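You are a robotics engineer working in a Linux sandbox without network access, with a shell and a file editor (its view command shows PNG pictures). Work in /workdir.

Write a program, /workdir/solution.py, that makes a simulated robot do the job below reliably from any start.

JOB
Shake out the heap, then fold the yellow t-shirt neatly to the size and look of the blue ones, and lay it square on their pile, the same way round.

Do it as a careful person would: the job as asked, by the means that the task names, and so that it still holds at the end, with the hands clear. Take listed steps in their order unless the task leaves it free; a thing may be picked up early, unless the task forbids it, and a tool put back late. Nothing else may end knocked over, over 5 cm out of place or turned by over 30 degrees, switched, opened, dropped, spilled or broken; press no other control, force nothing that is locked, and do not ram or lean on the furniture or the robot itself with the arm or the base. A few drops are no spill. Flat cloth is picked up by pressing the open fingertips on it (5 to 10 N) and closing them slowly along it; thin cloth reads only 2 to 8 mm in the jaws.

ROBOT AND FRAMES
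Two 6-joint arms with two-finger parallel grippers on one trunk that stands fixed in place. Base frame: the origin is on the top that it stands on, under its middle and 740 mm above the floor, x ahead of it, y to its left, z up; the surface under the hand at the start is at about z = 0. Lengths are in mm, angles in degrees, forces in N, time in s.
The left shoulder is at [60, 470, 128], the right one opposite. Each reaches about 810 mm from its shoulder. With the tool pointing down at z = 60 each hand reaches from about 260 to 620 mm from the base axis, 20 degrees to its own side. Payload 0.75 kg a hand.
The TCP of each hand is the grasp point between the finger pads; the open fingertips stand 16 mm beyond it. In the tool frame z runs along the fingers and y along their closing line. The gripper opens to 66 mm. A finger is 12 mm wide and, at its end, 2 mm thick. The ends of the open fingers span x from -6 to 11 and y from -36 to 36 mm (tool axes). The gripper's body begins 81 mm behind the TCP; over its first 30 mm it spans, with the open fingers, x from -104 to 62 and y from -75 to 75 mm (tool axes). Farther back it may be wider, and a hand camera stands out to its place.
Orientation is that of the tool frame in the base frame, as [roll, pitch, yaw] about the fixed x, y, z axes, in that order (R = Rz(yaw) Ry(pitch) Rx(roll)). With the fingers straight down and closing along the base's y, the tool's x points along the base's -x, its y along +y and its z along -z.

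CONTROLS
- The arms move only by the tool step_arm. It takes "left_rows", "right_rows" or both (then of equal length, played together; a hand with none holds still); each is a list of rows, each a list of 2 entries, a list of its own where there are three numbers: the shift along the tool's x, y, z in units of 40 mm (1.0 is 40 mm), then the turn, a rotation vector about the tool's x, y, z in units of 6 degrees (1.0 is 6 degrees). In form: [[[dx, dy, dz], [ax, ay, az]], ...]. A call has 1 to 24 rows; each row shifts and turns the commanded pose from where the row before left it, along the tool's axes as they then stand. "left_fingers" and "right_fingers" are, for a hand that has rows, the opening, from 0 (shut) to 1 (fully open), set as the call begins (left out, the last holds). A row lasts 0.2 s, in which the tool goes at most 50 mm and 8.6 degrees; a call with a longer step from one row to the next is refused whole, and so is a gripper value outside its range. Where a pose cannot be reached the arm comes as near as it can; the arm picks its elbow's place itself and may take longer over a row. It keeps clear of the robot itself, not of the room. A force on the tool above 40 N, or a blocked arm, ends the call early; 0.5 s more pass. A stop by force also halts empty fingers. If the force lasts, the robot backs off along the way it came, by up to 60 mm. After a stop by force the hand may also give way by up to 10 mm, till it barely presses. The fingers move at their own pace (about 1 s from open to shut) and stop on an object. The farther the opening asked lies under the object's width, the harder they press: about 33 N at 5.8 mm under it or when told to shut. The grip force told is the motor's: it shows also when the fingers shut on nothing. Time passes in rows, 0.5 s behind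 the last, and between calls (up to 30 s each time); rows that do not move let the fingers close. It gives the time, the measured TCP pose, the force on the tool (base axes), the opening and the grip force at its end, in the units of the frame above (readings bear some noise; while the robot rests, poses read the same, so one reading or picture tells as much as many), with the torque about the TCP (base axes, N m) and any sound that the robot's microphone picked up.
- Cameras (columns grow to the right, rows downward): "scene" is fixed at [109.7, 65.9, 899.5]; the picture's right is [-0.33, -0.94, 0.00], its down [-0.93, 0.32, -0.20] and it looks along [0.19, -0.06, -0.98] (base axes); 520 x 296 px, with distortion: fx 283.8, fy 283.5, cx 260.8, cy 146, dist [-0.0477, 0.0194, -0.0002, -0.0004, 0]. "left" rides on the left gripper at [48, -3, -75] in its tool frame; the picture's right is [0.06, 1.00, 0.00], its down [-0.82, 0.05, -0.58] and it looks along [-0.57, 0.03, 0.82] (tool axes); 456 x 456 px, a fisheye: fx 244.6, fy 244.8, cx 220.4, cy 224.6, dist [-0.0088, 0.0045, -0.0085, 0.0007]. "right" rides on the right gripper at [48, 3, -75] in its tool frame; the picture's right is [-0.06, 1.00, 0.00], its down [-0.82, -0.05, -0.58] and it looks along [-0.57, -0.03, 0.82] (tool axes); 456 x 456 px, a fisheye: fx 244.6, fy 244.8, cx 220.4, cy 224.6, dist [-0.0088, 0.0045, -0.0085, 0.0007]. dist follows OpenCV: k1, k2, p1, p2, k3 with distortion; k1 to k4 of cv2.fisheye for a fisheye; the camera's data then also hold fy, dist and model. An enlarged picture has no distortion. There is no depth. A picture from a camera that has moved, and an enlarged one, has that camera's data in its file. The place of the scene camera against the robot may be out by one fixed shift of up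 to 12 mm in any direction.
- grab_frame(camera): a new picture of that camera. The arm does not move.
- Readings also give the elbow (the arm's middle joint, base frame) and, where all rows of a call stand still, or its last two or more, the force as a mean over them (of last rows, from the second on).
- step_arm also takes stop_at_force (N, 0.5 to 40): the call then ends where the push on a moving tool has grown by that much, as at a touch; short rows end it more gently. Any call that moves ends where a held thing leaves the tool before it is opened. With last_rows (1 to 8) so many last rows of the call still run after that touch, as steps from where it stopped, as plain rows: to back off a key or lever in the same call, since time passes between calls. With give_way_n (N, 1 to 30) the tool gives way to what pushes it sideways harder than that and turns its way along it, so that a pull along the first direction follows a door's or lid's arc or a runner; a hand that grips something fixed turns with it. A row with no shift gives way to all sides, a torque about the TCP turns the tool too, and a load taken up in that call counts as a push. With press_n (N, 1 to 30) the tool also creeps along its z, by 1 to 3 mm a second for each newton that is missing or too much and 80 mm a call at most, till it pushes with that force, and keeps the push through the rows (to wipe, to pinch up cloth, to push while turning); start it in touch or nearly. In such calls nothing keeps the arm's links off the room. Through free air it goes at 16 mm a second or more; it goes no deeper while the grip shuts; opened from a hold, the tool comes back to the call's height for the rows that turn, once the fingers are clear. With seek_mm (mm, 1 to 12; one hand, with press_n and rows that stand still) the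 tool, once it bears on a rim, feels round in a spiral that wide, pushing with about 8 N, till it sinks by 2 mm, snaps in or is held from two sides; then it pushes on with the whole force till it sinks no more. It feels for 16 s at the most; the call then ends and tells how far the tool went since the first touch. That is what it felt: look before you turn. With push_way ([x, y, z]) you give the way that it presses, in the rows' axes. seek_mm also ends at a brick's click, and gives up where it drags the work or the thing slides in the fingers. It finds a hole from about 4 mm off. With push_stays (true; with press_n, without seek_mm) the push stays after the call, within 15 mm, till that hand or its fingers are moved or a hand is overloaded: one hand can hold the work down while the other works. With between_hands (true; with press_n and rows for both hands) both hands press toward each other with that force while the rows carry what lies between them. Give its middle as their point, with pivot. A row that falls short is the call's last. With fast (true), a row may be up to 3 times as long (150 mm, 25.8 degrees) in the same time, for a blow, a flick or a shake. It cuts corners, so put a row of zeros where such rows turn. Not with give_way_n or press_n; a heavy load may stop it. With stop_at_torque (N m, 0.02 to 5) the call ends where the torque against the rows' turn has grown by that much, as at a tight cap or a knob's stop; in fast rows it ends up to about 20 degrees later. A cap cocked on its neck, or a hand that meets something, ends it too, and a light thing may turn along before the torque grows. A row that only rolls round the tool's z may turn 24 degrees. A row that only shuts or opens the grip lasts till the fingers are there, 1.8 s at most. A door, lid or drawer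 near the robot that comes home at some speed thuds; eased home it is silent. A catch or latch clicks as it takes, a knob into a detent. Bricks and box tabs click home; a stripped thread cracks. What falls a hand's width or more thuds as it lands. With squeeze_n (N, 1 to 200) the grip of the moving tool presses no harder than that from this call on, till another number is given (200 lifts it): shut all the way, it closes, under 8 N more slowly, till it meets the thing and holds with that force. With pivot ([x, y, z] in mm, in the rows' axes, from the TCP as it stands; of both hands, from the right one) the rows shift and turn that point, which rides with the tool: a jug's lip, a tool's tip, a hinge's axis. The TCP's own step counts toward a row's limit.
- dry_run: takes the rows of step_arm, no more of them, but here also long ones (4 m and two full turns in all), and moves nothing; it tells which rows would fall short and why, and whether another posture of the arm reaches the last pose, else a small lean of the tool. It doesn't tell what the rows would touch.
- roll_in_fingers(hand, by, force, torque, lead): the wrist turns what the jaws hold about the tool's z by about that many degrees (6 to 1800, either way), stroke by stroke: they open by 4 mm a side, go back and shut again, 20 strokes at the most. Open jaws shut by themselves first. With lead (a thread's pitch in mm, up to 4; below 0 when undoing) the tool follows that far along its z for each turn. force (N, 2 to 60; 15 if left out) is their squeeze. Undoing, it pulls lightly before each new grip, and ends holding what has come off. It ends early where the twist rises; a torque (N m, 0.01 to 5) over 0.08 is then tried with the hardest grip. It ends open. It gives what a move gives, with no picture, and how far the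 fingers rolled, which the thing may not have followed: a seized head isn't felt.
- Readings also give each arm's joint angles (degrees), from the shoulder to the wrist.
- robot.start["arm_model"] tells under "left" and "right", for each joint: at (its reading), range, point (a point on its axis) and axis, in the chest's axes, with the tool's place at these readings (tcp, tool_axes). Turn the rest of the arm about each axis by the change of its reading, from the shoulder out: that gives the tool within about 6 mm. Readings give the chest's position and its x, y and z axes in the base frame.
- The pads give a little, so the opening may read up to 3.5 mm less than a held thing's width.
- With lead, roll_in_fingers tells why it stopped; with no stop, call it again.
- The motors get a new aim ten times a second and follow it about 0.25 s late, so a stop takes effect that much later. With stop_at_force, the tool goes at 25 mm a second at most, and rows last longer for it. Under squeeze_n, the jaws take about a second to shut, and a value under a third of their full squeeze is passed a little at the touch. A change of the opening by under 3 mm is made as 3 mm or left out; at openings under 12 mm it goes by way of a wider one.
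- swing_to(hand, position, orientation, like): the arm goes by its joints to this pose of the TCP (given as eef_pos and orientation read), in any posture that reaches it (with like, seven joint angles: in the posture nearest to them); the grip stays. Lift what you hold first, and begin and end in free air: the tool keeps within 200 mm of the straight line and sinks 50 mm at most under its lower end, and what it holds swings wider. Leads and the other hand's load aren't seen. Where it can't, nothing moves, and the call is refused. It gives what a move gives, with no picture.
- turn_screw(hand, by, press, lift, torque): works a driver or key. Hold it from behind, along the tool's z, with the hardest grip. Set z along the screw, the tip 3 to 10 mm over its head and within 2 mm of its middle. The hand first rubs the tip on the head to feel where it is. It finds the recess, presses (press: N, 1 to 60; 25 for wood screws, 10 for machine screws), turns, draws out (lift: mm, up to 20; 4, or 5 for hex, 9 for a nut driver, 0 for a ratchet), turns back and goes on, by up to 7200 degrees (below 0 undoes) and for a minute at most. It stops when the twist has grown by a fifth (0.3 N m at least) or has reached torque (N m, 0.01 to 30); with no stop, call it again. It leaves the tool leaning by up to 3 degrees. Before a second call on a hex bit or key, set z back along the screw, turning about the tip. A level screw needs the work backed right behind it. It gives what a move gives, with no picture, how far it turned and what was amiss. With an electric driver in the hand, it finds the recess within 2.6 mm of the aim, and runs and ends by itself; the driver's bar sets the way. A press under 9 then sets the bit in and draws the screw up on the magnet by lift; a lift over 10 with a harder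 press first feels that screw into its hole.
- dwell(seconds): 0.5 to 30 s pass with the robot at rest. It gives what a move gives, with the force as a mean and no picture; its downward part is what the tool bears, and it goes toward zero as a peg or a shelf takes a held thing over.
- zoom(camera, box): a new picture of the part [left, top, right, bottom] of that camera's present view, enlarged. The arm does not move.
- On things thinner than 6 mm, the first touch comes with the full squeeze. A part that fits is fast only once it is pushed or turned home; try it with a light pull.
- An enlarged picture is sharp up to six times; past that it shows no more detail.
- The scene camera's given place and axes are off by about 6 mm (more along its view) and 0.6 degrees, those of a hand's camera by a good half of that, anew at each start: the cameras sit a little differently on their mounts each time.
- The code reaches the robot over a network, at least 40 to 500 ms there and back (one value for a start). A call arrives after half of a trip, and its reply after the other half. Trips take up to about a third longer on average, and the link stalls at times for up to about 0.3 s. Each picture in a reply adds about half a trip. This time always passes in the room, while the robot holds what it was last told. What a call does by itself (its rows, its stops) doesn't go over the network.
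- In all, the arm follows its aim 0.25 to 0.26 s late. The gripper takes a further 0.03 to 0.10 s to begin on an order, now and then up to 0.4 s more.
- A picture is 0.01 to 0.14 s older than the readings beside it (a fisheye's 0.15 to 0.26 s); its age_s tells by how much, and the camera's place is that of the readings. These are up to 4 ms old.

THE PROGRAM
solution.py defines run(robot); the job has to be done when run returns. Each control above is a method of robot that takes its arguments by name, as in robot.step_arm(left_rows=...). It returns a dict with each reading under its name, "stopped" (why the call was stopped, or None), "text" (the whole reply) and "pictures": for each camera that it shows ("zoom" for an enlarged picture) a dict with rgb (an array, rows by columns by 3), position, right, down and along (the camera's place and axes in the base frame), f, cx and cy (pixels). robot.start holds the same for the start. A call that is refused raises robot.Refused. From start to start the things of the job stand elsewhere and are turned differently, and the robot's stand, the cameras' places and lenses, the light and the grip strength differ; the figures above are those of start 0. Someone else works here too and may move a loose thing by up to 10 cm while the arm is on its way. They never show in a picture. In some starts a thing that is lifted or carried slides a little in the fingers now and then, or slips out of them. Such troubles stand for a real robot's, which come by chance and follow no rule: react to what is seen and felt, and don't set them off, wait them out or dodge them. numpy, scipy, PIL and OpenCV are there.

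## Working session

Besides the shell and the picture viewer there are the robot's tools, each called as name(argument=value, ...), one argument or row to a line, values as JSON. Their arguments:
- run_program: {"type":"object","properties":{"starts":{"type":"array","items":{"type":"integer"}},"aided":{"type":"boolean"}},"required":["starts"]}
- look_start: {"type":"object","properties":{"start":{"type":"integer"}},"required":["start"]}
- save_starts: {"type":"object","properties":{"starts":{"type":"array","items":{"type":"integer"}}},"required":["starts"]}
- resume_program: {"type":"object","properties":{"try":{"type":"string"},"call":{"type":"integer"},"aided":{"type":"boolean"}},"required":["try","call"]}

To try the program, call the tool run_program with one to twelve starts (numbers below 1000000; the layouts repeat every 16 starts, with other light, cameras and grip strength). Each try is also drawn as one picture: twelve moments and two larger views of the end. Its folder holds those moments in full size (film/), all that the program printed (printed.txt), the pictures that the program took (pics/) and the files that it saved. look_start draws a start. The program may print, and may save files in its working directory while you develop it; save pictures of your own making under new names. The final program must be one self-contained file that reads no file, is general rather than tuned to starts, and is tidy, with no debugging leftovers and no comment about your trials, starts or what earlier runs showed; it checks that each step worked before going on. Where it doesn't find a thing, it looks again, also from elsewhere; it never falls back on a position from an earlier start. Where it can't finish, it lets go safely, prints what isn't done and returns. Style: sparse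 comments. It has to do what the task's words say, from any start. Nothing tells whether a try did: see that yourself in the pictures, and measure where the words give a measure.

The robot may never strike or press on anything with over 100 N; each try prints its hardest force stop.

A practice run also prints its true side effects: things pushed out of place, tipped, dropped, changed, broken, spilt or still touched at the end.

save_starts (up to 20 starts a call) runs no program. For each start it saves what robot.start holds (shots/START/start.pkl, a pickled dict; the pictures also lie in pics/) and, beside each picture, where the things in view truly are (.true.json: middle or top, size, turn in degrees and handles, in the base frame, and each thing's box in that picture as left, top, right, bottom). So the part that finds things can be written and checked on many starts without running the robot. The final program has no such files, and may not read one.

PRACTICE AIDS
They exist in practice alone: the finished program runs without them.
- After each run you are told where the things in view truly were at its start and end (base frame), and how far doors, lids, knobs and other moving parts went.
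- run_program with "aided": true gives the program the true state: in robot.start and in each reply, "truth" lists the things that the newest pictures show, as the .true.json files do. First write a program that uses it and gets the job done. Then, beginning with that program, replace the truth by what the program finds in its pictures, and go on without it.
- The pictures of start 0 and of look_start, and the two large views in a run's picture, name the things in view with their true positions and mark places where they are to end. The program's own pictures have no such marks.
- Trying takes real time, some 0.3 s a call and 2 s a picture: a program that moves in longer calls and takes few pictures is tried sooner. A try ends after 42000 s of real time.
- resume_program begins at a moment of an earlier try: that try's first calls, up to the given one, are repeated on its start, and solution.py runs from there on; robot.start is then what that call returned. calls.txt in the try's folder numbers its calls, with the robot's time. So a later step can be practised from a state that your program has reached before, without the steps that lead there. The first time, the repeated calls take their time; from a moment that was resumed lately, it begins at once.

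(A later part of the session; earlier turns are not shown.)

View /workdir/tmp/m43.png

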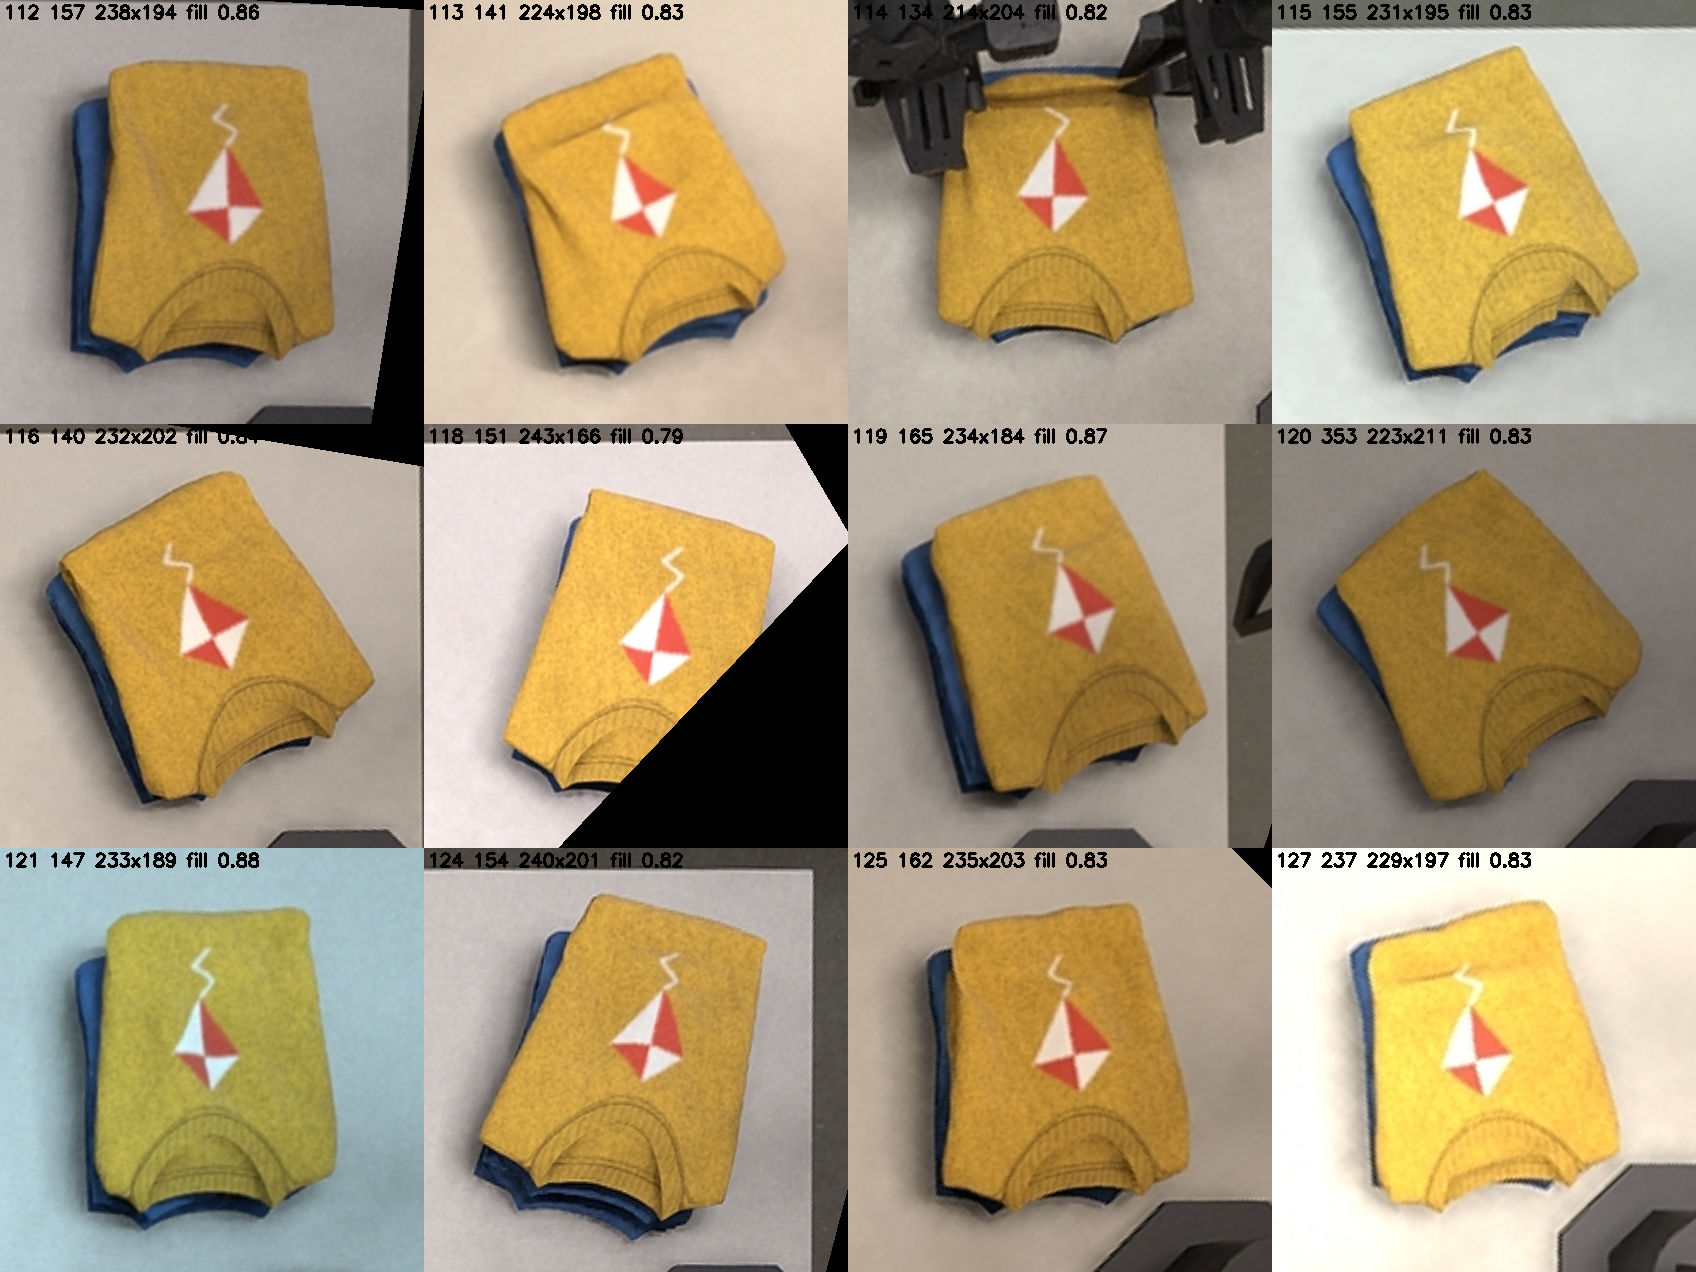

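```bash
cd /workdir && python3 dev/ends.py 45 && cp tmp/m.png tmp/m45.png; python3 dev/hem.py 45 42
```

```text
/workdir/runs/045_start132 none
129 strip [[409, 4, 8], [409, 41, 23]] dragged [[326, -1, 165], [322, 38, 177]] half [[9, -13, 8], [1, 25, 6]] hang [[-110, -46, 90], [-116, 20, 89]] neck [-156.  -10.] 
      laid hem [[-65, -49, 49], [-65, 33, 57]] sleeves [[-54, -48, 62], [-28, 29, 50]] neck [-101.   -3.] corners [[111, -61], [108, 94], [-102, 98], [-88, -89]] top 78
130
131 strip [[416, -7, 12], [421, 18, 11]] dragged [[323, -13, 160], [329, 24, 178]] half [[25, -17, 12], [12, 22, 7]] hang [[-129, -23, 94], [-120, 44, 93]] neck [-154.    0.] 
      laid hem [[-66, -40, 45], [-58, 50, 48]] sleeves [[-38, -40, 62], [-35, 39, 49]] neck [-98.   2.] corners [[121, -91], [126, 68], [-78, 100], [-95, -97]] top 77
132 strip [[410, -8, 7], [419, 44, 14]]
133 strip [[417, -23, 19], [420, 17, 16]] dragged [[320, -27, 159], [326, 20, 176]] half [[11, -42, 5], [5, 33, 6]] hang [[-135, -75, 87], [-120, 60, 89]] neck [-147.   -1.] 
      laid hem [[-55, -125, 14], [-59, 76, 47]] sleeves [[-45, -34, 61], [-35, -11, 52]] neck [-102.  -11.] corners [[125, -95], [120, 75], [-87, 86], [-96, -109]] top 71
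134 strip [[403, -8, 6], [421, 36, 15]] dragged [[331, -5, 150], [334, 43, 181]] half [[12, -20, 12], [1, 39, 13]] hang [[-118, -48, 86], [-105, 29, 82]] neck [-152.    1.] 
      laid hem [[-72, -64, 47], [-71, 32, 46]] sleeves [[-51, -50, 65], [-22, 16, 49]] neck [-101.   -0.] corners [[110, -82], [110, 85], [-88, 93], [-99, -80]] top 78
135 strip [[413, -12, 17], [426, 33, 17]] dragged [[323, -17, 162], [324, 46, 190]] half [[16, -43, 6], [-6, 33, 6]] hang [[-118, -50, 77], [-129, 54, 89]] neck [-151.   -0.] 
      laid hem [[-80, -60, 47], [-59, 68, 47]] sleeves [[-36, -28, 57], [-27, 33, 50]] neck [-99.  -3.] corners [[115, -85], [122, 85], [-82, 106], [-96, -89]] top 74
136 strip [[404, -9, 12], [411, -1, 16]] dragged [[331, -16, 166], [328, 3, 177]] half [[4, -16, 8], [-5, 4, 5]] hang [[-121, -34, 76], [-116, 35, 73]] neck [-153.  -15.] 
      laid hem [[-96, -38, 49], [-81, 44, 53]] sleeves [[-77, -20, 58], [-36, 41, 54]] neck [-105.  -11.] corners [[106, -68], [93, 92], [-103, 98], [-94, -99]] top 72
138 strip [[412, -29, 7], [414, 34, 13]] dragged [[340, -26, 163], [334, 35, 177]] half [[18, -36, 21], [6, 26, 8]] hang [[-130, -60, 87], [-113, 66, 75]] neck [-168.  -33.] 
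      laid hem [[-64, -59, 48], [-24, 114, 18]] sleeves [[-79, 10, 44], [-17, 13, 46]] neck [-99. -10.] corners [[129, 35], [-60, 114], [-99, -98], [116, -93]] top 80
139 strip [[409, -15, 11], [419, 28, 17]] dragged [[320, -18, 156], [324, 41, 186]] half [[5, -24, 4], [-7, 30, 6]] hang [[-123, -82, 68], [-122, 25, 83]] neck [-151.  -12.] 
      laid hem [[-90, -98, 42], [-50, 54, 59]] sleeves [[-57, -28, 63], [-35, 13, 48]] neck [-96.  -0.] corners [[102, -103], [129, 69], [-78, 100], [-99, -96]] top 72
142 strip [[414, -9, 7], [416, 27, 13]] dragged [[337, -21, 158], [333, 22, 178]] half [[10, -40, 12], [-4, 4, 5]] hang [[-116, -42, 83], [-123, 33, 78]] neck [-141.  -24.] 
      laid hem [[-89, -32, 47], [-78, 54, 45]] sleeves [[-48, -22, 59], [-32, 43, 50]] neck [-106.    2.] corners [[100, -84], [113, 73], [-81, 104], [-107, -82]] top 77
143 strip [[409, -5, 13], [419, 46, 19]] dragged [[316, -21, 168], [328, 44, 189]] half [[9, -27, 11], [-12, 24, 5]] hang [[-95, -72, 67], [-126, 51, 66]] neck [-159.  -30.] 
      laid hem [[-70, -74, 49], [-53, 82, 45]] sleeves [[-71, -35, 43], [-50, 31, 58]] neck [-99. -13.] corners [[113, -71], [111, 54], [-83, 107], [-87, -100]] top 90
97 strip [[406, -24, 19], [403, 5, 9]] half [[-6, -9, 5], [4, 11, 11]] hang [[-107, -36, 77], [-109, 2, 89]] neck [-150.  -10.] 
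      laid hem [[-87, -37, 47], [-75, 16, 46]] sleeves [[-65, -59, 62], [-76, 47, 48]] neck [-103.   -1.] corners [[108, -52], [108, 67], [-106, 78], [-96, -89]] top 81 
      laid hem [[189, 409, 2], [113, 502, 2]] sleeves [[159, 634, 1], [87, 488, 36]] neck [ 71. 684.] corners [[148, 353], [232, 721], [126, 755], [108, 390]] top 59 
      laid hem [[137, 554, 4], [164, 724, 2]] sleeves [[-30, 390, 1], [-6, 430, 38]] neck [ 17. 354.] corners [[207, 718], [170, 733], [-98, 422], [-21, 344]] top 56 
      laid hem [[31, 425, 5], [-101, 575, 2]] sleeves [[-71, 168, 6], [15, 302, 10]] neck [-156.  173.] corners [[70, 381], [-131, 594], [-227, 156], [-71, 168]] top 43 
      laid hem [[98, 507, 23], [171, 633, 17]] sleeves [[88, 488, 15], [207, 713, 36]] neck [ 49. 529.] corners [[208, 712], [83, 694], [21, 498], [133, 456]] top 61 
      laid hem [[97, 506, 21], [169, 631, 16]] sleeves [[87, 486, 15], [207, 716, 17]] neck [ 45. 529.] corners [[211, 727], [108, 709], [30, 484], [134, 456]] top 61 
      laid hem [[122, 606, 2], [145, 729, 30]] sleeves [[-77, 385, 1], [114, 422, 4]] neck [-11. 367.] corners [[201, 710], [104, 726], [-97, 370], [-3, 343]] top 51 
      laid hem [[23, 421, 4], [-102, 565, 1]] sleeves [[-107, 181, 3], [24, 292, 7]] neck [-158.  183.] corners [[56, 374], [-103, 602], [-247, 164], [-116, 174]] top 34 
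      laid hem [[-2, 423, 8], [37, 463, 26]] sleeves [[-87, 365, 6], [207, 706, 32]] neck [116. 496.] corners [[208, 711], [165, 729], [-100, 406], [-63, 362]] top 54 
      laid hem [[135, 195, 13], [176, 502, 15]] sleeves [[-197, 151, 9], [-81, 614, 28]] neck [-51. 362.] corners [[178, 505], [-117, 615], [-207, 151], [135, 195]] top 28 
      laid hem [[-193, 156, 14], [48, 334, 18]] sleeves [[134, 236, 8], [-138, 606, 13]] neck [ 62. 485.] corners [[130, 224], [111, 454], [-135, 617], [-197, 159]] top 32 
      laid hem [[22, 103, 5], [-228, 189, 8]] sleeves [[-59, 486, 15], [215, 401, 2]] neck [  3. 545.] corners [[215, 401], [-138, 556], [-228, 189], [22, 103]] top 31 
      laid hem [[-57, 344, 11], [28, 445, 15]] sleeves [[-11, 371, 20], [217, 691, 29]] neck [ 89. 565.] corners [[219, 687], [164, 730], [-97, 500], [-57, 344]] top 47 
      laid hem [[-205, 157, 2], [32, 321, 2]] sleeves [[-101, 204, 18], [-72, 556, 41]] neck [-127.  421.] corners [[-86, 202], [-78, 588], [-111, 594], [-207, 159]] top 50 
      laid hem [[47, 398, 2], [79, 557, 2]] sleeves [[52, 387, 17], [187, 728, 33]] neck [161. 594.] corners [[220, 703], [170, 745], [3, 418], [73, 375]] top 63 
      laid hem [[47, 397, 2], [79, 557, 2]] sleeves [[51, 388, 17], [207, 738, 18]] neck [161. 592.] corners [[215, 732], [183, 764], [2, 417], [73, 375]] top 62 
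      laid hem [[9, 590, 58], [200, 710, 20]] sleeves [[176, 721, 24], [-36, 502, 1]] neck [ 99. 519.] corners [[200, 719], [127, 731], [-22, 422], [0, 413]] top 60 
      laid hem [[6, 597, 57], [206, 712, 15]] sleeves [[176, 736, 19], [-36, 502, 1]] neck [ 99. 519.] corners [[207, 719], [132, 741], [-22, 422], [0, 412]] top 59 
      laid hem [[55, 613, 9], [171, 712, 51]] sleeves [[-11, 427, 15], [25, 296, 2]] neck [-51. 357.] corners [[186, 710], [155, 720], [-95, 390], [36, 294]] top 51 
      laid hem [[55, 428, 9], [-116, 595, 8]] sleeves [[200, 430, 8], [-198, 162, 6]] neck [ 45. 218.] corners [[201, 441], [-116, 595], [-198, 162], [98, 234]] top 31 
      laid hem [[-14, 328, 3], [66, 421, 7]] sleeves [[221, 685, 24], [-31, 351, 23]] neck [155. 540.] corners [[229, 704], [162, 724], [-81, 430], [-14, 328]] top 48 
      laid hem [[-184, 143, 8], [43, 290, 12]] sleeves [[-54, 548, 24], [-191, 182, 27]] neck [-56. 411.] corners [[-41, 588], [-115, 587], [-201, 153], [43, 290]] top 41 
      laid hem [[-93, 341, 11], [146, 427, 2]] sleeves [[196, 723, 43], [-97, 366, 3]] neck [105. 512.] corners [[201, 719], [162, 738], [-99, 351], [-84, 341]] top 50 
      laid hem [[-214, 159, 12], [62, 301, 12]] sleeves [[-56, 618, 13], [-210, 182, 2]] neck [-42. 382.] corners [[-47, 624], [-71, 627], [-214, 159], [-70, 204]] top 39 
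      laid hem [[114, 364, 2], [120, 563, 12]] sleeves [[154, 724, 50], [80, 352, 17]] neck [124. 587.] corners [[222, 710], [159, 743], [23, 403], [116, 350]] top 59 
      laid hem [[114, 364, 2], [120, 563, 12]] sleeves [[187, 769, 13], [80, 352, 17]] neck [124. 587.] corners [[231, 738], [178, 773], [23, 403], [116, 350]] top 46 
      laid hem [[-51, 364, 2], [64, 477, 2]] sleeves [[214, 720, 4], [-36, 401, 20]] neck [140. 569.] corners [[231, 711], [186, 738], [-59, 370], [53, 370]] top 59 
      laid hem [[-195, 156, 3], [27, 359, 14]] sleeves [[-88, 571, 14], [92, 345, 2]] neck [-122.  454.] corners [[91, 333], [-93, 605], [-185, 573], [-195, 156]] top 47 
      laid hem [[129, 572, 2], [229, 717, 45]] sleeves [[-52, 368, 1], [51, 476, 22]] neck [ 22. 442.] corners [[229, 717], [180, 742], [-122, 388], [-40, 369]] top 60 
      laid hem [[41, 431, 2], [-72, 570, 35]] sleeves [[-142, 147, 4], [134, 409, 1]] neck [-47. 215.] corners [[137, 421], [-97, 618], [-212, 167], [9, 226]] top 36 
      laid hem [[22, 330, 2], [77, 413, 13]] sleeves [[-51, 375, 6], [230, 712, 21]] neck [135. 541.] corners [[235, 715], [161, 730], [-64, 374], [97, 355]] top 46 
      laid hem [[136, 210, 4], [178, 528, 6]] sleeves [[-187, 163, 10], [-114, 534, 20]] neck [-88. 405.] corners [[136, 210], [178, 528], [-169, 573], [-198, 159]] top 36
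98 strip [[413, -4, 16], [409, 7, 6]] half [[-11, 8, 7], [1, 9, 18]] hang [[-114, -40, 73], [-94, -15, 76]] neck [-150.  -24.] 
      laid hem [[-81, -30, 46], [-72, -4, 45]] sleeves [[-43, -62, 70], [-38, 40, 56]] neck [-94.  -6.] corners [[96, -68], [102, 67], [-104, 72], [-97, -85]] top 82 
      laid hem [[36, 386, 3], [100, 451, 2]] sleeves [[92, 663, 9], [96, 475, 33]] neck [145. 687.] corners [[234, 720], [168, 771], [25, 392], [152, 414]] top 60 
      laid hem [[84, 500, 43], [198, 718, 21]] sleeves [[-8, 359, 5], [75, 546, 1]] neck [ 73. 364.] corners [[216, 717], [179, 730], [-18, 341], [102, 326]] top 53 
      laid hem [[19, 406, 13], [-93, 574, 18]] sleeves [[-158, 167, 6], [128, 398, 12]] neck [  1. 210.] corners [[125, 413], [-103, 606], [-170, 152], [50, 220]] top 32 
      laid hem [[39, 354, 2], [98, 433, 14]] sleeves [[-35, 402, 7], [247, 737, 21]] neck [155. 556.] corners [[247, 737], [177, 732], [-56, 405], [100, 377]] top 47 
      laid hem [[134, 210, 7], [178, 528, 11]] sleeves [[-146, 172, 5], [-94, 549, 30]] neck [-76. 414.] corners [[134, 210], [178, 528], [-158, 578], [-159, 166]] top 39 
      laid hem [[-155, 151, 2], [67, 355, 10]] sleeves [[131, 334, 6], [-143, 560, 52]] neck [-43. 530.] corners [[130, 322], [14, 524], [-163, 594], [-163, 152]] top 52 
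      laid hem [[207, 530, 2], [232, 713, 31]] sleeves [[127, 481, 20], [75, 422, 1]] neck [ 19. 401.] corners [[234, 711], [182, 748], [-65, 391], [-18, 368]] top 56 
      laid hem [[93, 462, 2], [-123, 637, 16]] sleeves [[88, 382, 6], [-29, 141, 9]] neck [-93. 189.] corners [[-18, 144], [103, 456], [-131, 634], [-179, 160]] top 27 
      laid hem [[20, 344, 2], [-11, 475, 24]] sleeves [[231, 730, 17], [-71, 403, 15]] neck [131. 548.] corners [[231, 730], [182, 736], [-73, 397], [15, 339]] top 47 
      laid hem [[167, 213, 2], [197, 529, 14]] sleeves [[-84, 560, 30], [-166, 162, 16]] neck [-67. 396.] corners [[167, 213], [197, 529], [-136, 584], [-169, 153]] top 38 
      laid hem [[-155, 144, 5], [65, 358, 16]] sleeves [[-147, 581, 39], [148, 303, 7]] neck [ 13. 528.] corners [[148, 291], [68, 509], [-156, 600], [-155, 144]] top 39 
      laid hem [[66, 126, 11], [-146, 164, 17]] sleeves [[267, 427, 6], [-26, 494, 11]] neck [ 37. 559.] corners [[267, 427], [-101, 548], [-163, 178], [66, 126]] top 29 
      laid hem [[139, 126, 3], [-157, 164, 15]] sleeves [[-18, 497, 11], [258, 456, 4]] neck [ 28. 569.] corners [[258, 456], [-105, 564], [-167, 167], [139, 126]] top 18 
      laid hem [[130, 136, 6], [-149, 163, 14]] sleeves [[253, 466, 4], [-10, 490, 10]] neck [ 12. 577.] corners [[253, 466], [-108, 563], [-165, 168], [130, 136]] top 22 
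      laid hem [[109, 127, 4], [-12, 160, 15]] sleeves [[75, 504, 10], [238, 451, 6]] neck [ 14. 572.] corners [[238, 451], [-74, 573], [-106, 160], [109, 127]] top 22 strip [[412, -2, 18], [408, 27, 7]] half [[-7, 8, 5], [10, 30, 12]] hang [[-102, -29, 71], [-108, -6, 76]] neck [-146.    3.] 
      laid hem [[-78, -44, 48], [-77, -14, 54]] sleeves [[-61, -53, 62], [-34, 43, 52]] neck [-99.   0.] corners [[102, -75], [105, 80], [-95, 90], [-88, -94]] top 79
99 strip [[417, 0, 12], [405, 9, 6]] half [[2, 1, 13], [-18, 6, 4]] hang [[-112, -49, 64], [-106, 16, 78]] neck [-151.  -15.] 
      laid hem [[-103, -59, 47], [-86, 24, 45]] sleeves [[-43, -56, 62], [-30, 33, 51]] neck [-102.   -6.] corners [[101, -74], [106, 75], [-92, 93], [-96, -89]] top 79 
      laid hem [[92, 352, 3], [163, 399, 5]] sleeves [[147, 638, 1], [80, 495, 33]] neck [ 95. 694.] corners [[207, 724], [78, 692], [-9, 331], [159, 373]] top 49 
      laid hem [[-26, 425, 10], [41, 432, 17]] sleeves [[72, 624, 28], [-19, 615, 5]] neck [155. 708.] corners [[184, 745], [104, 745], [-90, 426], [-47, 379]] top 62 
      laid hem [[-128, 240, 20], [-72, 278, 2]] sleeves [[-148, 457, 20], [-3, 463, 2]] neck [-74. 567.] corners [[-170, 165], [-95, 613], [-156, 627], [-182, 176]] top 44 
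      laid hem [[126, 691, 5], [117, 745, 16]] sleeves [[-47, 481, 1], [86, 404, 17]] neck [  8. 407.] corners [[203, 729], [101, 741], [-67, 392], [105, 406]] top 53 
      laid hem [[-62, 518, 2], [-135, 554, 2]] sleeves [[25, 276, 6], [-56, 272, 13]] neck [-119.  211.] corners [[-15, 230], [25, 440], [-151, 613], [-207, 157]] top 39 
      laid hem [[-45, 424, 6], [-25, 486, 17]] sleeves [[122, 506, 23], [117, 657, 3]] neck [184. 688.] corners [[216, 677], [159, 747], [-64, 491], [-4, 345]] top 54 
      laid hem [[-149, 211, 2], [-24, 276, 2]] sleeves [[42, 431, 4], [-27, 512, 5]] neck [-87. 557.] corners [[47, 329], [7, 506], [-155, 607], [-192, 166]] top 48 
      laid hem [[84, 601, 37], [159, 704, 43]] sleeves [[33, 514, 1], [-14, 400, 44]] neck [  7. 435.] corners [[206, 722], [169, 744], [-89, 446], [21, 389]] top 56 
      laid hem [[-18, 456, 2], [-129, 553, 14]] sleeves [[17, 321, 6], [-135, 227, 62]] neck [-142.  202.] corners [[35, 394], [-156, 600], [-230, 167], [-73, 220]] top 62 
      laid hem [[101, 665, 2], [185, 733, 26]] sleeves [[12, 487, 1], [93, 405, 8]] neck [ 35. 452.] corners [[200, 720], [168, 776], [4, 393], [46, 374]] top 62 
      laid hem [[4, 474, 2], [-127, 553, 13]] sleeves [[36, 316, 5], [-75, 199, 34]] neck [-122.  213.] corners [[-64, 201], [63, 417], [-158, 606], [-194, 162]] top 44 
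      laid hem [[1, 464, 2], [33, 533, 5]] sleeves [[137, 488, 1], [77, 671, 8]] neck [155. 674.] corners [[187, 730], [153, 751], [-72, 430], [-35, 373]] top 59 
      laid hem [[-104, 208, 2], [-30, 275, 5]] sleeves [[40, 391, 6], [-30, 524, 5]] neck [-82. 541.] corners [[50, 341], [-30, 524], [-164, 608], [-193, 159]] top 36 
      laid hem [[171, 589, 2], [168, 676, 8]] sleeves [[-6, 426, 45], [19, 493, 1]] neck [ -8. 393.] corners [[191, 728], [156, 745], [-78, 473], [23, 358]] top 55 
      laid hem [[15, 502, 5], [-83, 553, 5]] sleeves [[-53, 300, 1], [38, 250, 6]] neck [-158.  237.] corners [[30, 241], [31, 485], [-170, 605], [-199, 172]] top 38 
      laid hem [[115, 663, 2], [149, 725, 14]] sleeves [[32, 371, 25], [40, 524, 1]] neck [-12. 436.] corners [[201, 727], [157, 760], [-1, 401], [106, 353]] top 48 
< truncated lines 93-184 >
..., [40, 350], [101, 368]] top 73 
      laid hem [[-185, 143, 5], [46, 331, 7]] sleeves [[-195, 569, 1], [63, 314, 2]] neck [-119.  453.] corners [[63, 303], [-111, 579], [-183, 590], [-186, 134]] top 40 
      laid hem [[28, 300, 10], [30, 502, 5]] sleeves [[125, 722, 34], [-31, 452, 26]] neck [160. 626.] corners [[184, 719], [110, 764], [24, 306], [48, 308]] top 54 
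      laid hem [[-170, 138, 2], [63, 317, 8]] sleeves [[-121, 599, 1], [77, 291, 3]] neck [-64. 491.] corners [[-61, 616], [-127, 599], [-177, 137], [74, 280]] top 45 
      laid hem [[91, 316, 2], [17, 479, 5]] sleeves [[98, 726, 19], [3, 426, 2]] neck [ 73. 663.] corners [[182, 721], [117, 754], [8, 415], [107, 317]] top 57 
      laid hem [[-176, 149, 5], [66, 305, 7]] sleeves [[-92, 592, 1], [92, 288, 4]] neck [-35. 519.] corners [[18, 499], [-138, 599], [-188, 141], [89, 276]] top 42 
      laid hem [[-167, 135, 15], [-99, 399, 25]] sleeves [[168, 448, 2], [-49, 423, 10]] neck [-21. 510.] corners [[168, 448], [33, 525], [-189, 142], [-166, 125]] top 37 
      laid hem [[116, 602, 5], [163, 738, 36]] sleeves [[24, 309, 9], [125, 492, 2]] neck [ 26. 363.] corners [[172, 734], [138, 759], [-77, 369], [35, 310]] top 55 
      laid hem [[53, 391, 11], [-107, 613, 9]] sleeves [[-178, 112, 14], [64, 335, 9]] neck [-143.  189.] corners [[-98, 620], [-122, 619], [-178, 112], [-100, 150]] top 29 
      laid hem [[-15, 377, 2], [52, 444, 9]] sleeves [[167, 734, 39], [43, 299, 15]] neck [  7. 558.] corners [[171, 732], [137, 751], [-80, 384], [69, 294]] top 53 
      laid hem [[132, 159, 4], [184, 472, 11]] sleeves [[-117, 610, 27], [-174, 148, 10]] neck [-174.  391.] corners [[184, 472], [-119, 619], [-174, 140], [132, 159]] top 31 
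      laid hem [[110, 332, 2], [-3, 519, 8]] sleeves [[100, 753, 58], [53, 344, 7]] neck [ 57. 598.] corners [[183, 720], [99, 765], [54, 341], [113, 328]] top 61 
      laid hem [[-141, 122, 2], [67, 337, 9]] sleeves [[-183, 608, 5], [-186, 140, 1]] neck [-81. 381.] corners [[-142, 117], [-103, 550], [-175, 616], [-206, 142]] top 32 
      laid hem [[52, 328, 2], [107, 523, 2]] sleeves [[97, 759, 6], [-50, 364, 5]] neck [ 75. 553.] corners [[160, 744], [105, 768], [-46, 353], [52, 328]] top 50 
      laid hem [[174, 226, 2], [157, 545, 12]] sleeves [[-99, 617, 1], [-175, 149, 4]] neck [-45. 364.] corners [[157, 545], [-138, 608], [-168, 139], [174, 226]] top 25 
      laid hem [[-42, 400, 2], [119, 490, 15]] sleeves [[19, 359, 5], [190, 729, 2]] neck [ 98. 545.] corners [[193, 741], [145, 752], [-91, 448], [11, 350]] top 52 
      laid hem [[86, 204, 5], [103, 521, 9]] sleeves [[-160, 134, 5], [-126, 499, 20]] neck [-37. 365.] corners [[86, 204], [103, 521], [-172, 559], [-187, 144]] top 29 
      laid hem [[89, 203, 6], [99, 527, 8]] sleeves [[-149, 132, 5], [-133, 499, 19]] neck [-38. 369.] corners [[89, 203], [99, 527], [-178, 556], [-178, 141]] top 29 
      laid hem [[-166, 143, 8], [39, 362, 25]] sleeves [[138, 300, 4], [-170, 500, 18]] neck [-98. 367.] corners [[136, 288], [-152, 577], [-182, 558], [-174, 143]] top 51 
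      laid hem [[155, 551, 10], [171, 732, 25]] sleeves [[58, 491, 1], [-9, 447, 1]] neck [ 47. 332.] corners [[176, 728], [112, 735], [-79, 344], [77, 333]] top 46 
      laid hem [[104, 414, 2], [-89, 606, 9]] sleeves [[109, 347, 2], [-58, 106, 5]] neck [-83. 165.] corners [[113, 406], [-102, 609], [-191, 140], [-47, 109]] top 24
107 strip [[417, 22, 21], [401, 37, 6]] half [[-25, 2, 2], [2, 12, 12]] hang [[-95, -54, 69], [-110, -7, 91]] neck [-150.  -14.] 
      laid hem [[-77, -40, 43], [-79, 8, 51]] sleeves [[-50, -54, 74], [-42, 41, 62]] neck [-91.   8.] corners [[101, -71], [118, 67], [-83, 87], [-98, -72]] top 82 
      laid hem [[44, 357, 2], [-31, 446, 2]] sleeves [[98, 643, 33], [45, 493, 48]] neck [ 99. 700.] corners [[136, 748], [90, 770], [-59, 420], [54, 351]] top 55 
      laid hem [[108, 516, 2], [153, 731, 31]] sleeves [[-173, 384, 4], [30, 528, 1]] neck [-12. 378.] corners [[162, 732], [122, 748], [-183, 391], [5, 331]] top 49 
      laid hem [[42, 394, 12], [-107, 599, 27]] sleeves [[-211, 146, 10], [162, 460, 9]] neck [ 32. 239.] corners [[165, 470], [-109, 624], [-220, 151], [2, 192]] top 39 
      laid hem [[-2, 325, 2], [-39, 459, 15]] sleeves [[-61, 390, 15], [188, 707, 8]] neck [ 30. 598.] corners [[188, 707], [126, 742], [-104, 469], [-12, 318]] top 51 
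      laid hem [[-197, 149, 2], [-149, 270, 2]] sleeves [[99, 287, 4], [-105, 537, 37]] neck [ -7. 530.] corners [[97, 275], [42, 503], [-165, 579], [-209, 145]] top 47 
      laid hem [[35, 124, 5], [-216, 182, 8]] sleeves [[-61, 482, 9], [208, 437, 1]] neck [-20. 556.] corners [[208, 437], [-156, 547], [-212, 172], [45, 120]] top 33 
      laid hem [[85, 126, 13], [-192, 158, 16]] sleeves [[212, 458, 7], [-66, 489, 10]] neck [-30. 563.] corners [[212, 458], [-163, 550], [-202, 158], [92, 126]] top 23 
      laid hem [[72, 134, 5], [-60, 157, 17]] sleeves [[10, 506, 10], [179, 467, 1]] neck [-55. 570.] corners [[72, 134], [179, 467], [-144, 568], [-148, 153]] top 21 strip [[418, 1, 25], [409, 23, 9]] half [[-7, 0, 5], [13, 18, 19]] hang [[-111, -40, 79], [-106, -11, 87]] neck [-151.  -10.] 
      laid hem [[-69, -29, 46], [-72, -3, 48]] sleeves [[-60, -50, 64], [-31, 39, 50]] neck [-99.   2.] corners [[110, -68], [111, 73], [-90, 101], [-97, -86]] top 77
108 strip [[404, -32, 22], [415, 0, 17]] half [[-3, -12, 4], [-3, 26, 15]] hang [[-116, -11, 76], [-98, 3, 83]] neck [-145.    7.] 
      laid hem [[-77, -27, 52], [-62, 14, 53]] sleeves [[-22, -56, 66], [-38, 2, 49]] neck [-83.  18.] corners [[113, -75], [123, 63], [-82, 86], [-91, -90]] top 79 
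      laid hem [[56, 354, 19], [-39, 458, 2]] sleeves [[119, 673, 29], [30, 526, 32]] neck [137. 741.] corners [[175, 788], [147, 797], [-37, 438], [69, 356]] top 44 
      laid hem [[128, 565, 2], [159, 729, 39]] sleeves [[-48, 327, 23], [-92, 492, 1]] neck [-58. 437.] corners [[163, 729], [130, 749], [-97, 354], [-43, 316]] top 51 
      laid hem [[18, 391, 13], [-117, 602, 36]] sleeves [[-234, 151, 14], [124, 431, 9]] neck [-30. 219.] corners [[125, 442], [-129, 614], [-253, 158], [-67, 177]] top 36 
      laid hem [[-11, 352, 2], [44, 444, 33]] sleeves [[-103, 466, 8], [169, 744, 18]] neck [-26. 632.] corners [[169, 744], [120, 756], [-115, 466], [32, 358]] top 48 
      laid hem [[-220, 173, 11], [-31, 316, 4]] sleeves [[93, 298, 10], [-220, 557, 15]] neck [ -2. 537.] corners [[96, 285], [48, 513], [-212, 588], [-235, 176]] top 33 
      laid hem [[57, 102, 2], [-232, 174, 15]] sleeves [[-86, 495, 12], [218, 417, 4]] neck [ -8. 544.] corners [[218, 417], [-164, 540], [-237, 176], [57, 102]] top 23 
      laid hem [[-4, 102, 3], [-159, 180, 2]] sleeves [[-123, 518, 12], [180, 400, 7]] neck [-30. 552.] corners [[180, 400], [-184, 559], [-237, 175], [-4, 102]] top 33 
      laid hem [[-71, 377, 2], [22, 426, 21]] sleeves [[-60, 421, 11], [165, 714, 18]] neck [ 82. 595.] corners [[173, 721], [124, 758], [-150, 475], [-64, 372]] top 45 
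      laid hem [[-232, 160, 12], [13, 319, 6]] sleeves [[94, 302, 7], [-152, 547, 23]] neck [-15. 543.] corners [[92, 290], [34, 515], [-195, 597], [-232, 160]] top 36 
      laid hem [[0, 88, 2], [-245, 167, 9]] sleeves [[-89, 486, 26], [205, 375, 6]] neck [ -1. 529.] corners [[205, 375], [-163, 537], [-255, 171], [9, 89]] top 29 
      laid hem [[-76, 356, 4], [-6, 444, 33]] sleeves [[-82, 404, 20], [161, 715, 17]] neck [ 88. 577.] corners [[161, 715], [120, 752], [-139, 496], [-71, 349]] top 45 
      laid hem [[-229, 160, 2], [-139, 290, 29]] sleeves [[105, 278, 6], [-146, 545, 24]] neck [ 16. 522.] corners [[66, 494], [-159, 602], [-226, 154], [101, 266]] top 47 
      laid hem [[65, 139, 2], [-230, 169, 13]] sleeves [[-75, 501, 11], [195, 464, 4]] neck [-42. 572.] corners [[195, 464], [-170, 562], [-237, 172], [74, 140]] top 27 
      laid hem [[49, 113, 5], [-236, 171, 15]] sleeves [[204, 429, 6], [-85, 499, 12]] neck [-22. 562.] corners [[204, 429], [-156, 563], [-247, 175], [56, 113]] top 21 
      laid hem [[39, 136, 2], [-104, 162, 7]] sleeves [[2, 503, 11], [170, 461, 6]] neck [-55. 574.] corners [[49, 136], [170, 461], [-142, 576], [-183, 164]] top 21 strip [[408, -12, 15], [409, 9, 6]] half [[-13, -10, 2], [-9, 4, 13]] hang [[-115, -14, 79], [-93, -14, 88]] neck [-157.  -11.] 
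      laid hem [[-80, -16, 46], [-65, 3, 43]] sleeves [[-43, -69, 62], [-30, 43, 55]] neck [-97. -13.] corners [[115, -64], [105, 69], [-94, 76], [-87, -98]] top 79
110 strip [[410, -9, 24], [416, 9, 7]] half [[-7, -9, 4], [-1, 5, 17]] hang [[-102, -28, 66], [-105, -1, 77]] neck [-135.  -21.] 
      laid hem [[-90, -1, 46], [-62, 40, 55]] sleeves [[-33, -43, 59], [-49, 39, 53]] neck [-96.   6.] corners [[100, -81], [112, 74], [-81, 102], [-99, -90]] top 74 
      laid hem [[62, 382, 5], [14, 490, 1]] sleeves [[80, 669, 16], [94, 481, 37]] neck [ 93. 721.] corners [[143, 776], [104, 801], [-11, 447], [94, 397]] top 53 
      laid hem [[88, 495, 10], [132, 723, 30]] sleeves [[-109, 344, 8], [8, 525, 1]] neck [-44. 385.] corners [[141, 717], [87, 732], [-119, 342], [42, 343]] top 48 
      laid hem [[10, 415, 11], [-130, 595, 40]] sleeves [[-228, 159, 12], [134, 476, 14]] neck [ 17. 243.] corners [[135, 486], [-151, 609], [-235, 157], [-13, 197]] top 47 
      laid hem [[40, 309, 2], [-53, 477, 17]] sleeves [[-77, 384, 9], [178, 732, 24]] neck [ 47. 569.] corners [[182, 733], [101, 740], [-85, 374], [36, 301]] top 47 
      laid hem [[-219, 145, 10], [2, 308, 2]] sleeves [[95, 262, 8], [-218, 543, 22]] neck [  9. 498.] corners [[100, 252], [61, 480], [-203, 568], [-225, 139]] top 32 
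      laid hem [[101, 133, 5], [-208, 149, 5]] sleeves [[-89, 470, 12], [199, 470, 3]] neck [-49. 562.] corners [[199, 470], [-177, 544], [-207, 139], [101, 133]] top 22 
      laid hem [[85, 147, 7], [-215, 161, 5]] sleeves [[193, 464, 9], [-73, 482, 10]] neck [-43. 575.] corners [[203, 461], [-170, 561], [-225, 160], [79, 140]] top 22 
      laid hem [[58, 131, 2], [-81, 158, 12]] sleeves [[2, 486, 12], [180, 458, 2]] neck [-49. 568.] corners [[69, 129], [180, 458], [-138, 570], [-156, 153]] top 20 strip [[413, -4, 24], [407, 12, 11]] half [[-12, 2, 9], [9, 11, 16]] hang [[-107, -47, 72], [-122, -4, 78]] neck [-146.  -17.] 
      laid hem [[-79, -49, 46], [-84, 6, 55]] sleeves [[-43, -50, 67], [-32, 11, 51]] neck [-95. -11.] corners [[104, -72], [103, 74], [-97, 75], [-86, -108]] top 79
111 strip [[409, -13, 26], [407, 3, 9]] half [[-10, 6, 2], [0, 14, 11]] hang [[-127, -48, 75], [-120, -2, 81]] neck [-156.   -5.] 
      laid hem [[-93, -52, 53], [-85, 0, 48]] sleeves [[-56, -59, 66], [-61, 36, 59]] neck [-97.   2.] corners [[109, -66], [106, 76], [-100, 93], [-91, -92]] top 79 
      laid hem [[161, 343, 2], [115, 435, 2]] sleeves [[192, 625, 1], [163, 482, 17]] neck [174. 677.] corners [[292, 698], [234, 731], [59, 323], [170, 337]] top 64 
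      laid hem [[65, 413, 19], [0, 451, 2]] sleeves [[196, 511, 53], [119, 564, 13]] neck [238. 607.] corners [[292, 642], [251, 710], [-6, 471], [40, 351]] top 59 
      laid hem [[-68, 214, 2], [-94, 225, 26]] sleeves [[78, 423, 6], [-97, 429, 1]] neck [  4. 522.] corners [[-117, 149], [29, 527], [-97, 571], [-132, 157]] top 44 
      laid hem [[184, 649, 29], [214, 670, 32]] sleeves [[54, 508, 1], [62, 422, 53]] neck [120. 455.] corners [[273, 705], [238, 725], [0, 404], [112, 380]] top 65 
      laid hem [[-33, 505, 6], [-52, 518, 12]] sleeves [[-21, 321, 1], [-85, 224, 31]] neck [-21. 216.] corners [[-5, 209], [-72, 579], [-104, 590], [-130, 157]] top 59 
      laid hem [[122, 383, 2], [85, 400, 4]] sleeves [[214, 537, 13], [119, 612, 39]] neck [212. 706.] corners [[276, 708], [206, 727], [-33, 424], [158, 388]] top 65 
      laid hem [[-43, 219, 4], [-10, 228, 2]] sleeves [[35, 427, 14], [-100, 420, 19]] neck [-40. 554.] corners [[102, 315], [-7, 552], [-126, 579], [-128, 157]] top 45 
      laid hem [[191, 648, 26], [231, 678, 24]] sleeves [[128, 465, 1], [33, 514, 1]] neck [ 67. 405.] corners [[276, 715], [245, 736], [-16, 459], [101, 374]] top 61 
      laid hem [[32, 543, 5], [-4, 556, 2]] sleeves [[122, 283, 13], [12, 241, 6]] neck [-107.  168.] corners [[58, 225], [150, 466], [-108, 568], [-155, 152]] top 40 
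      laid hem [[-43, 392, 2], [92, 431, 2]] sleeves [[215, 594, 4], [174, 442, 1]] neck [247. 669.] corners [[274, 700], [231, 730], [-67, 404], [-43, 392]] top 51 
      laid hem [[-122, 160, 5], [127, 261, 2]] sleeves [[106, 557, 1], [112, 349, 11]] neck [ -5. 571.] corners [[117, 556], [-16, 619], [-146, 160], [144, 265]] top 47 
      laid hem [[124, 116, 2], [-130, 205, 4]] sleeves [[42, 495, 17], [301, 399, 2]] neck [111. 543.] corners [[301, 399], [-32, 558], [-149, 212], [147, 105]] top 30 
      laid hem [[136, 140, 3], [-113, 171, 5]] sleeves [[300, 413, 3], [38, 486, 14]] neck [ 79. 556.] corners [[300, 413], [-49, 560], [-145, 174], [167, 140]] top 32 
      laid hem [[94, 117, 2], [-27, 157, 7]] sleeves [[124, 472, 12], [266, 413, 5]] neck [ 55. 552.] corners [[128, 108], [266, 413], [-29, 564], [-86, 164]] top 34 
      laid hem [[134, 138, 3], [-105, 165, 6]] sleeves [[311, 394, 6], [40, 486, 13]] neck [ 97. 547.] corners [[311, 394], [-42, 554], [-143, 178], [172, 136]] top 44 
      laid hem [[120, 135, 2], [-60, 160, 4]] sleeves [[49, 493, 16], [295, 383, 3]] neck [ 91. 538.] corners [[295, 383], [-41, 548], [-128, 164], [183, 143]] top 26 
      laid hem [[46, 144, 2], [-122, 163, 2]] sleeves [[274, 342, 5], [41, 479, 12]] neck [ 87. 528.] corners [[244, 397], [-46, 550], [-126, 165], [115, 129]] top 38 
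      laid hem [[49, 127, 2], [-106, 161, 4]] sleeves [[43, 487, 20], [260, 341, 5]] neck [ 81. 527.] corners [[207, 426], [-54, 551], [-137, 163], [122, 131]] top 26 
      laid hem [[17, 359, 3], [54, 458, 26]] sleeves [[46, 394, 21], [282, 674, 11]] neck [194. 566.] corners [[282, 674], [239, 725], [-45, 491], [27, 352]] top 52 
      laid hem [[-129, 152, 3], [103, 297, 2]] sleeves [[199, 273, 5], [-1, 535, 24]] neck [111. 522.] corners [[195, 261], [158, 489], [-56, 583], [-132, 150]] top 41 
      laid hem [[151, 116, 2], [-122, 172, 12]] sleeves [[30, 494, 11], [313, 412, 1]] neck [ 94. 550.] corners [[313, 412], [-46, 549], [-137, 174], [162, 113]] top 21 
      laid hem [[156, 123, 4], [-119, 173, 4]] sleeves [[306, 435, 1], [45, 495, 9]] neck [ 75. 560.] corners [[306, 435], [-40, 558], [-131, 170], [171, 122]] top 25 
      laid hem [[129, 128, 2], [-4, 157, 9]] sleeves [[124, 499, 10], [282, 437, 2]] neck [ 64. 564.] corners [[150, 121], [282, 437], [-26, 567], [-81, 162]] top 23 strip [[406, 7, 7], [408, 15, 15]] half [[6, 4, 17], [1, 15, 26]] hang [[-108, -67, 90], [-109, -13, 87]] neck [-153.  -21.] 
      laid hem [[-74, -64, 46], [-71, -5, 44]] sleeves [[-58, -71, 60], [-48, 32, 60]] neck [-106.  -11.] corners [[112, -56], [104, 80], [-102, 85], [-88, -98]] top 82
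```

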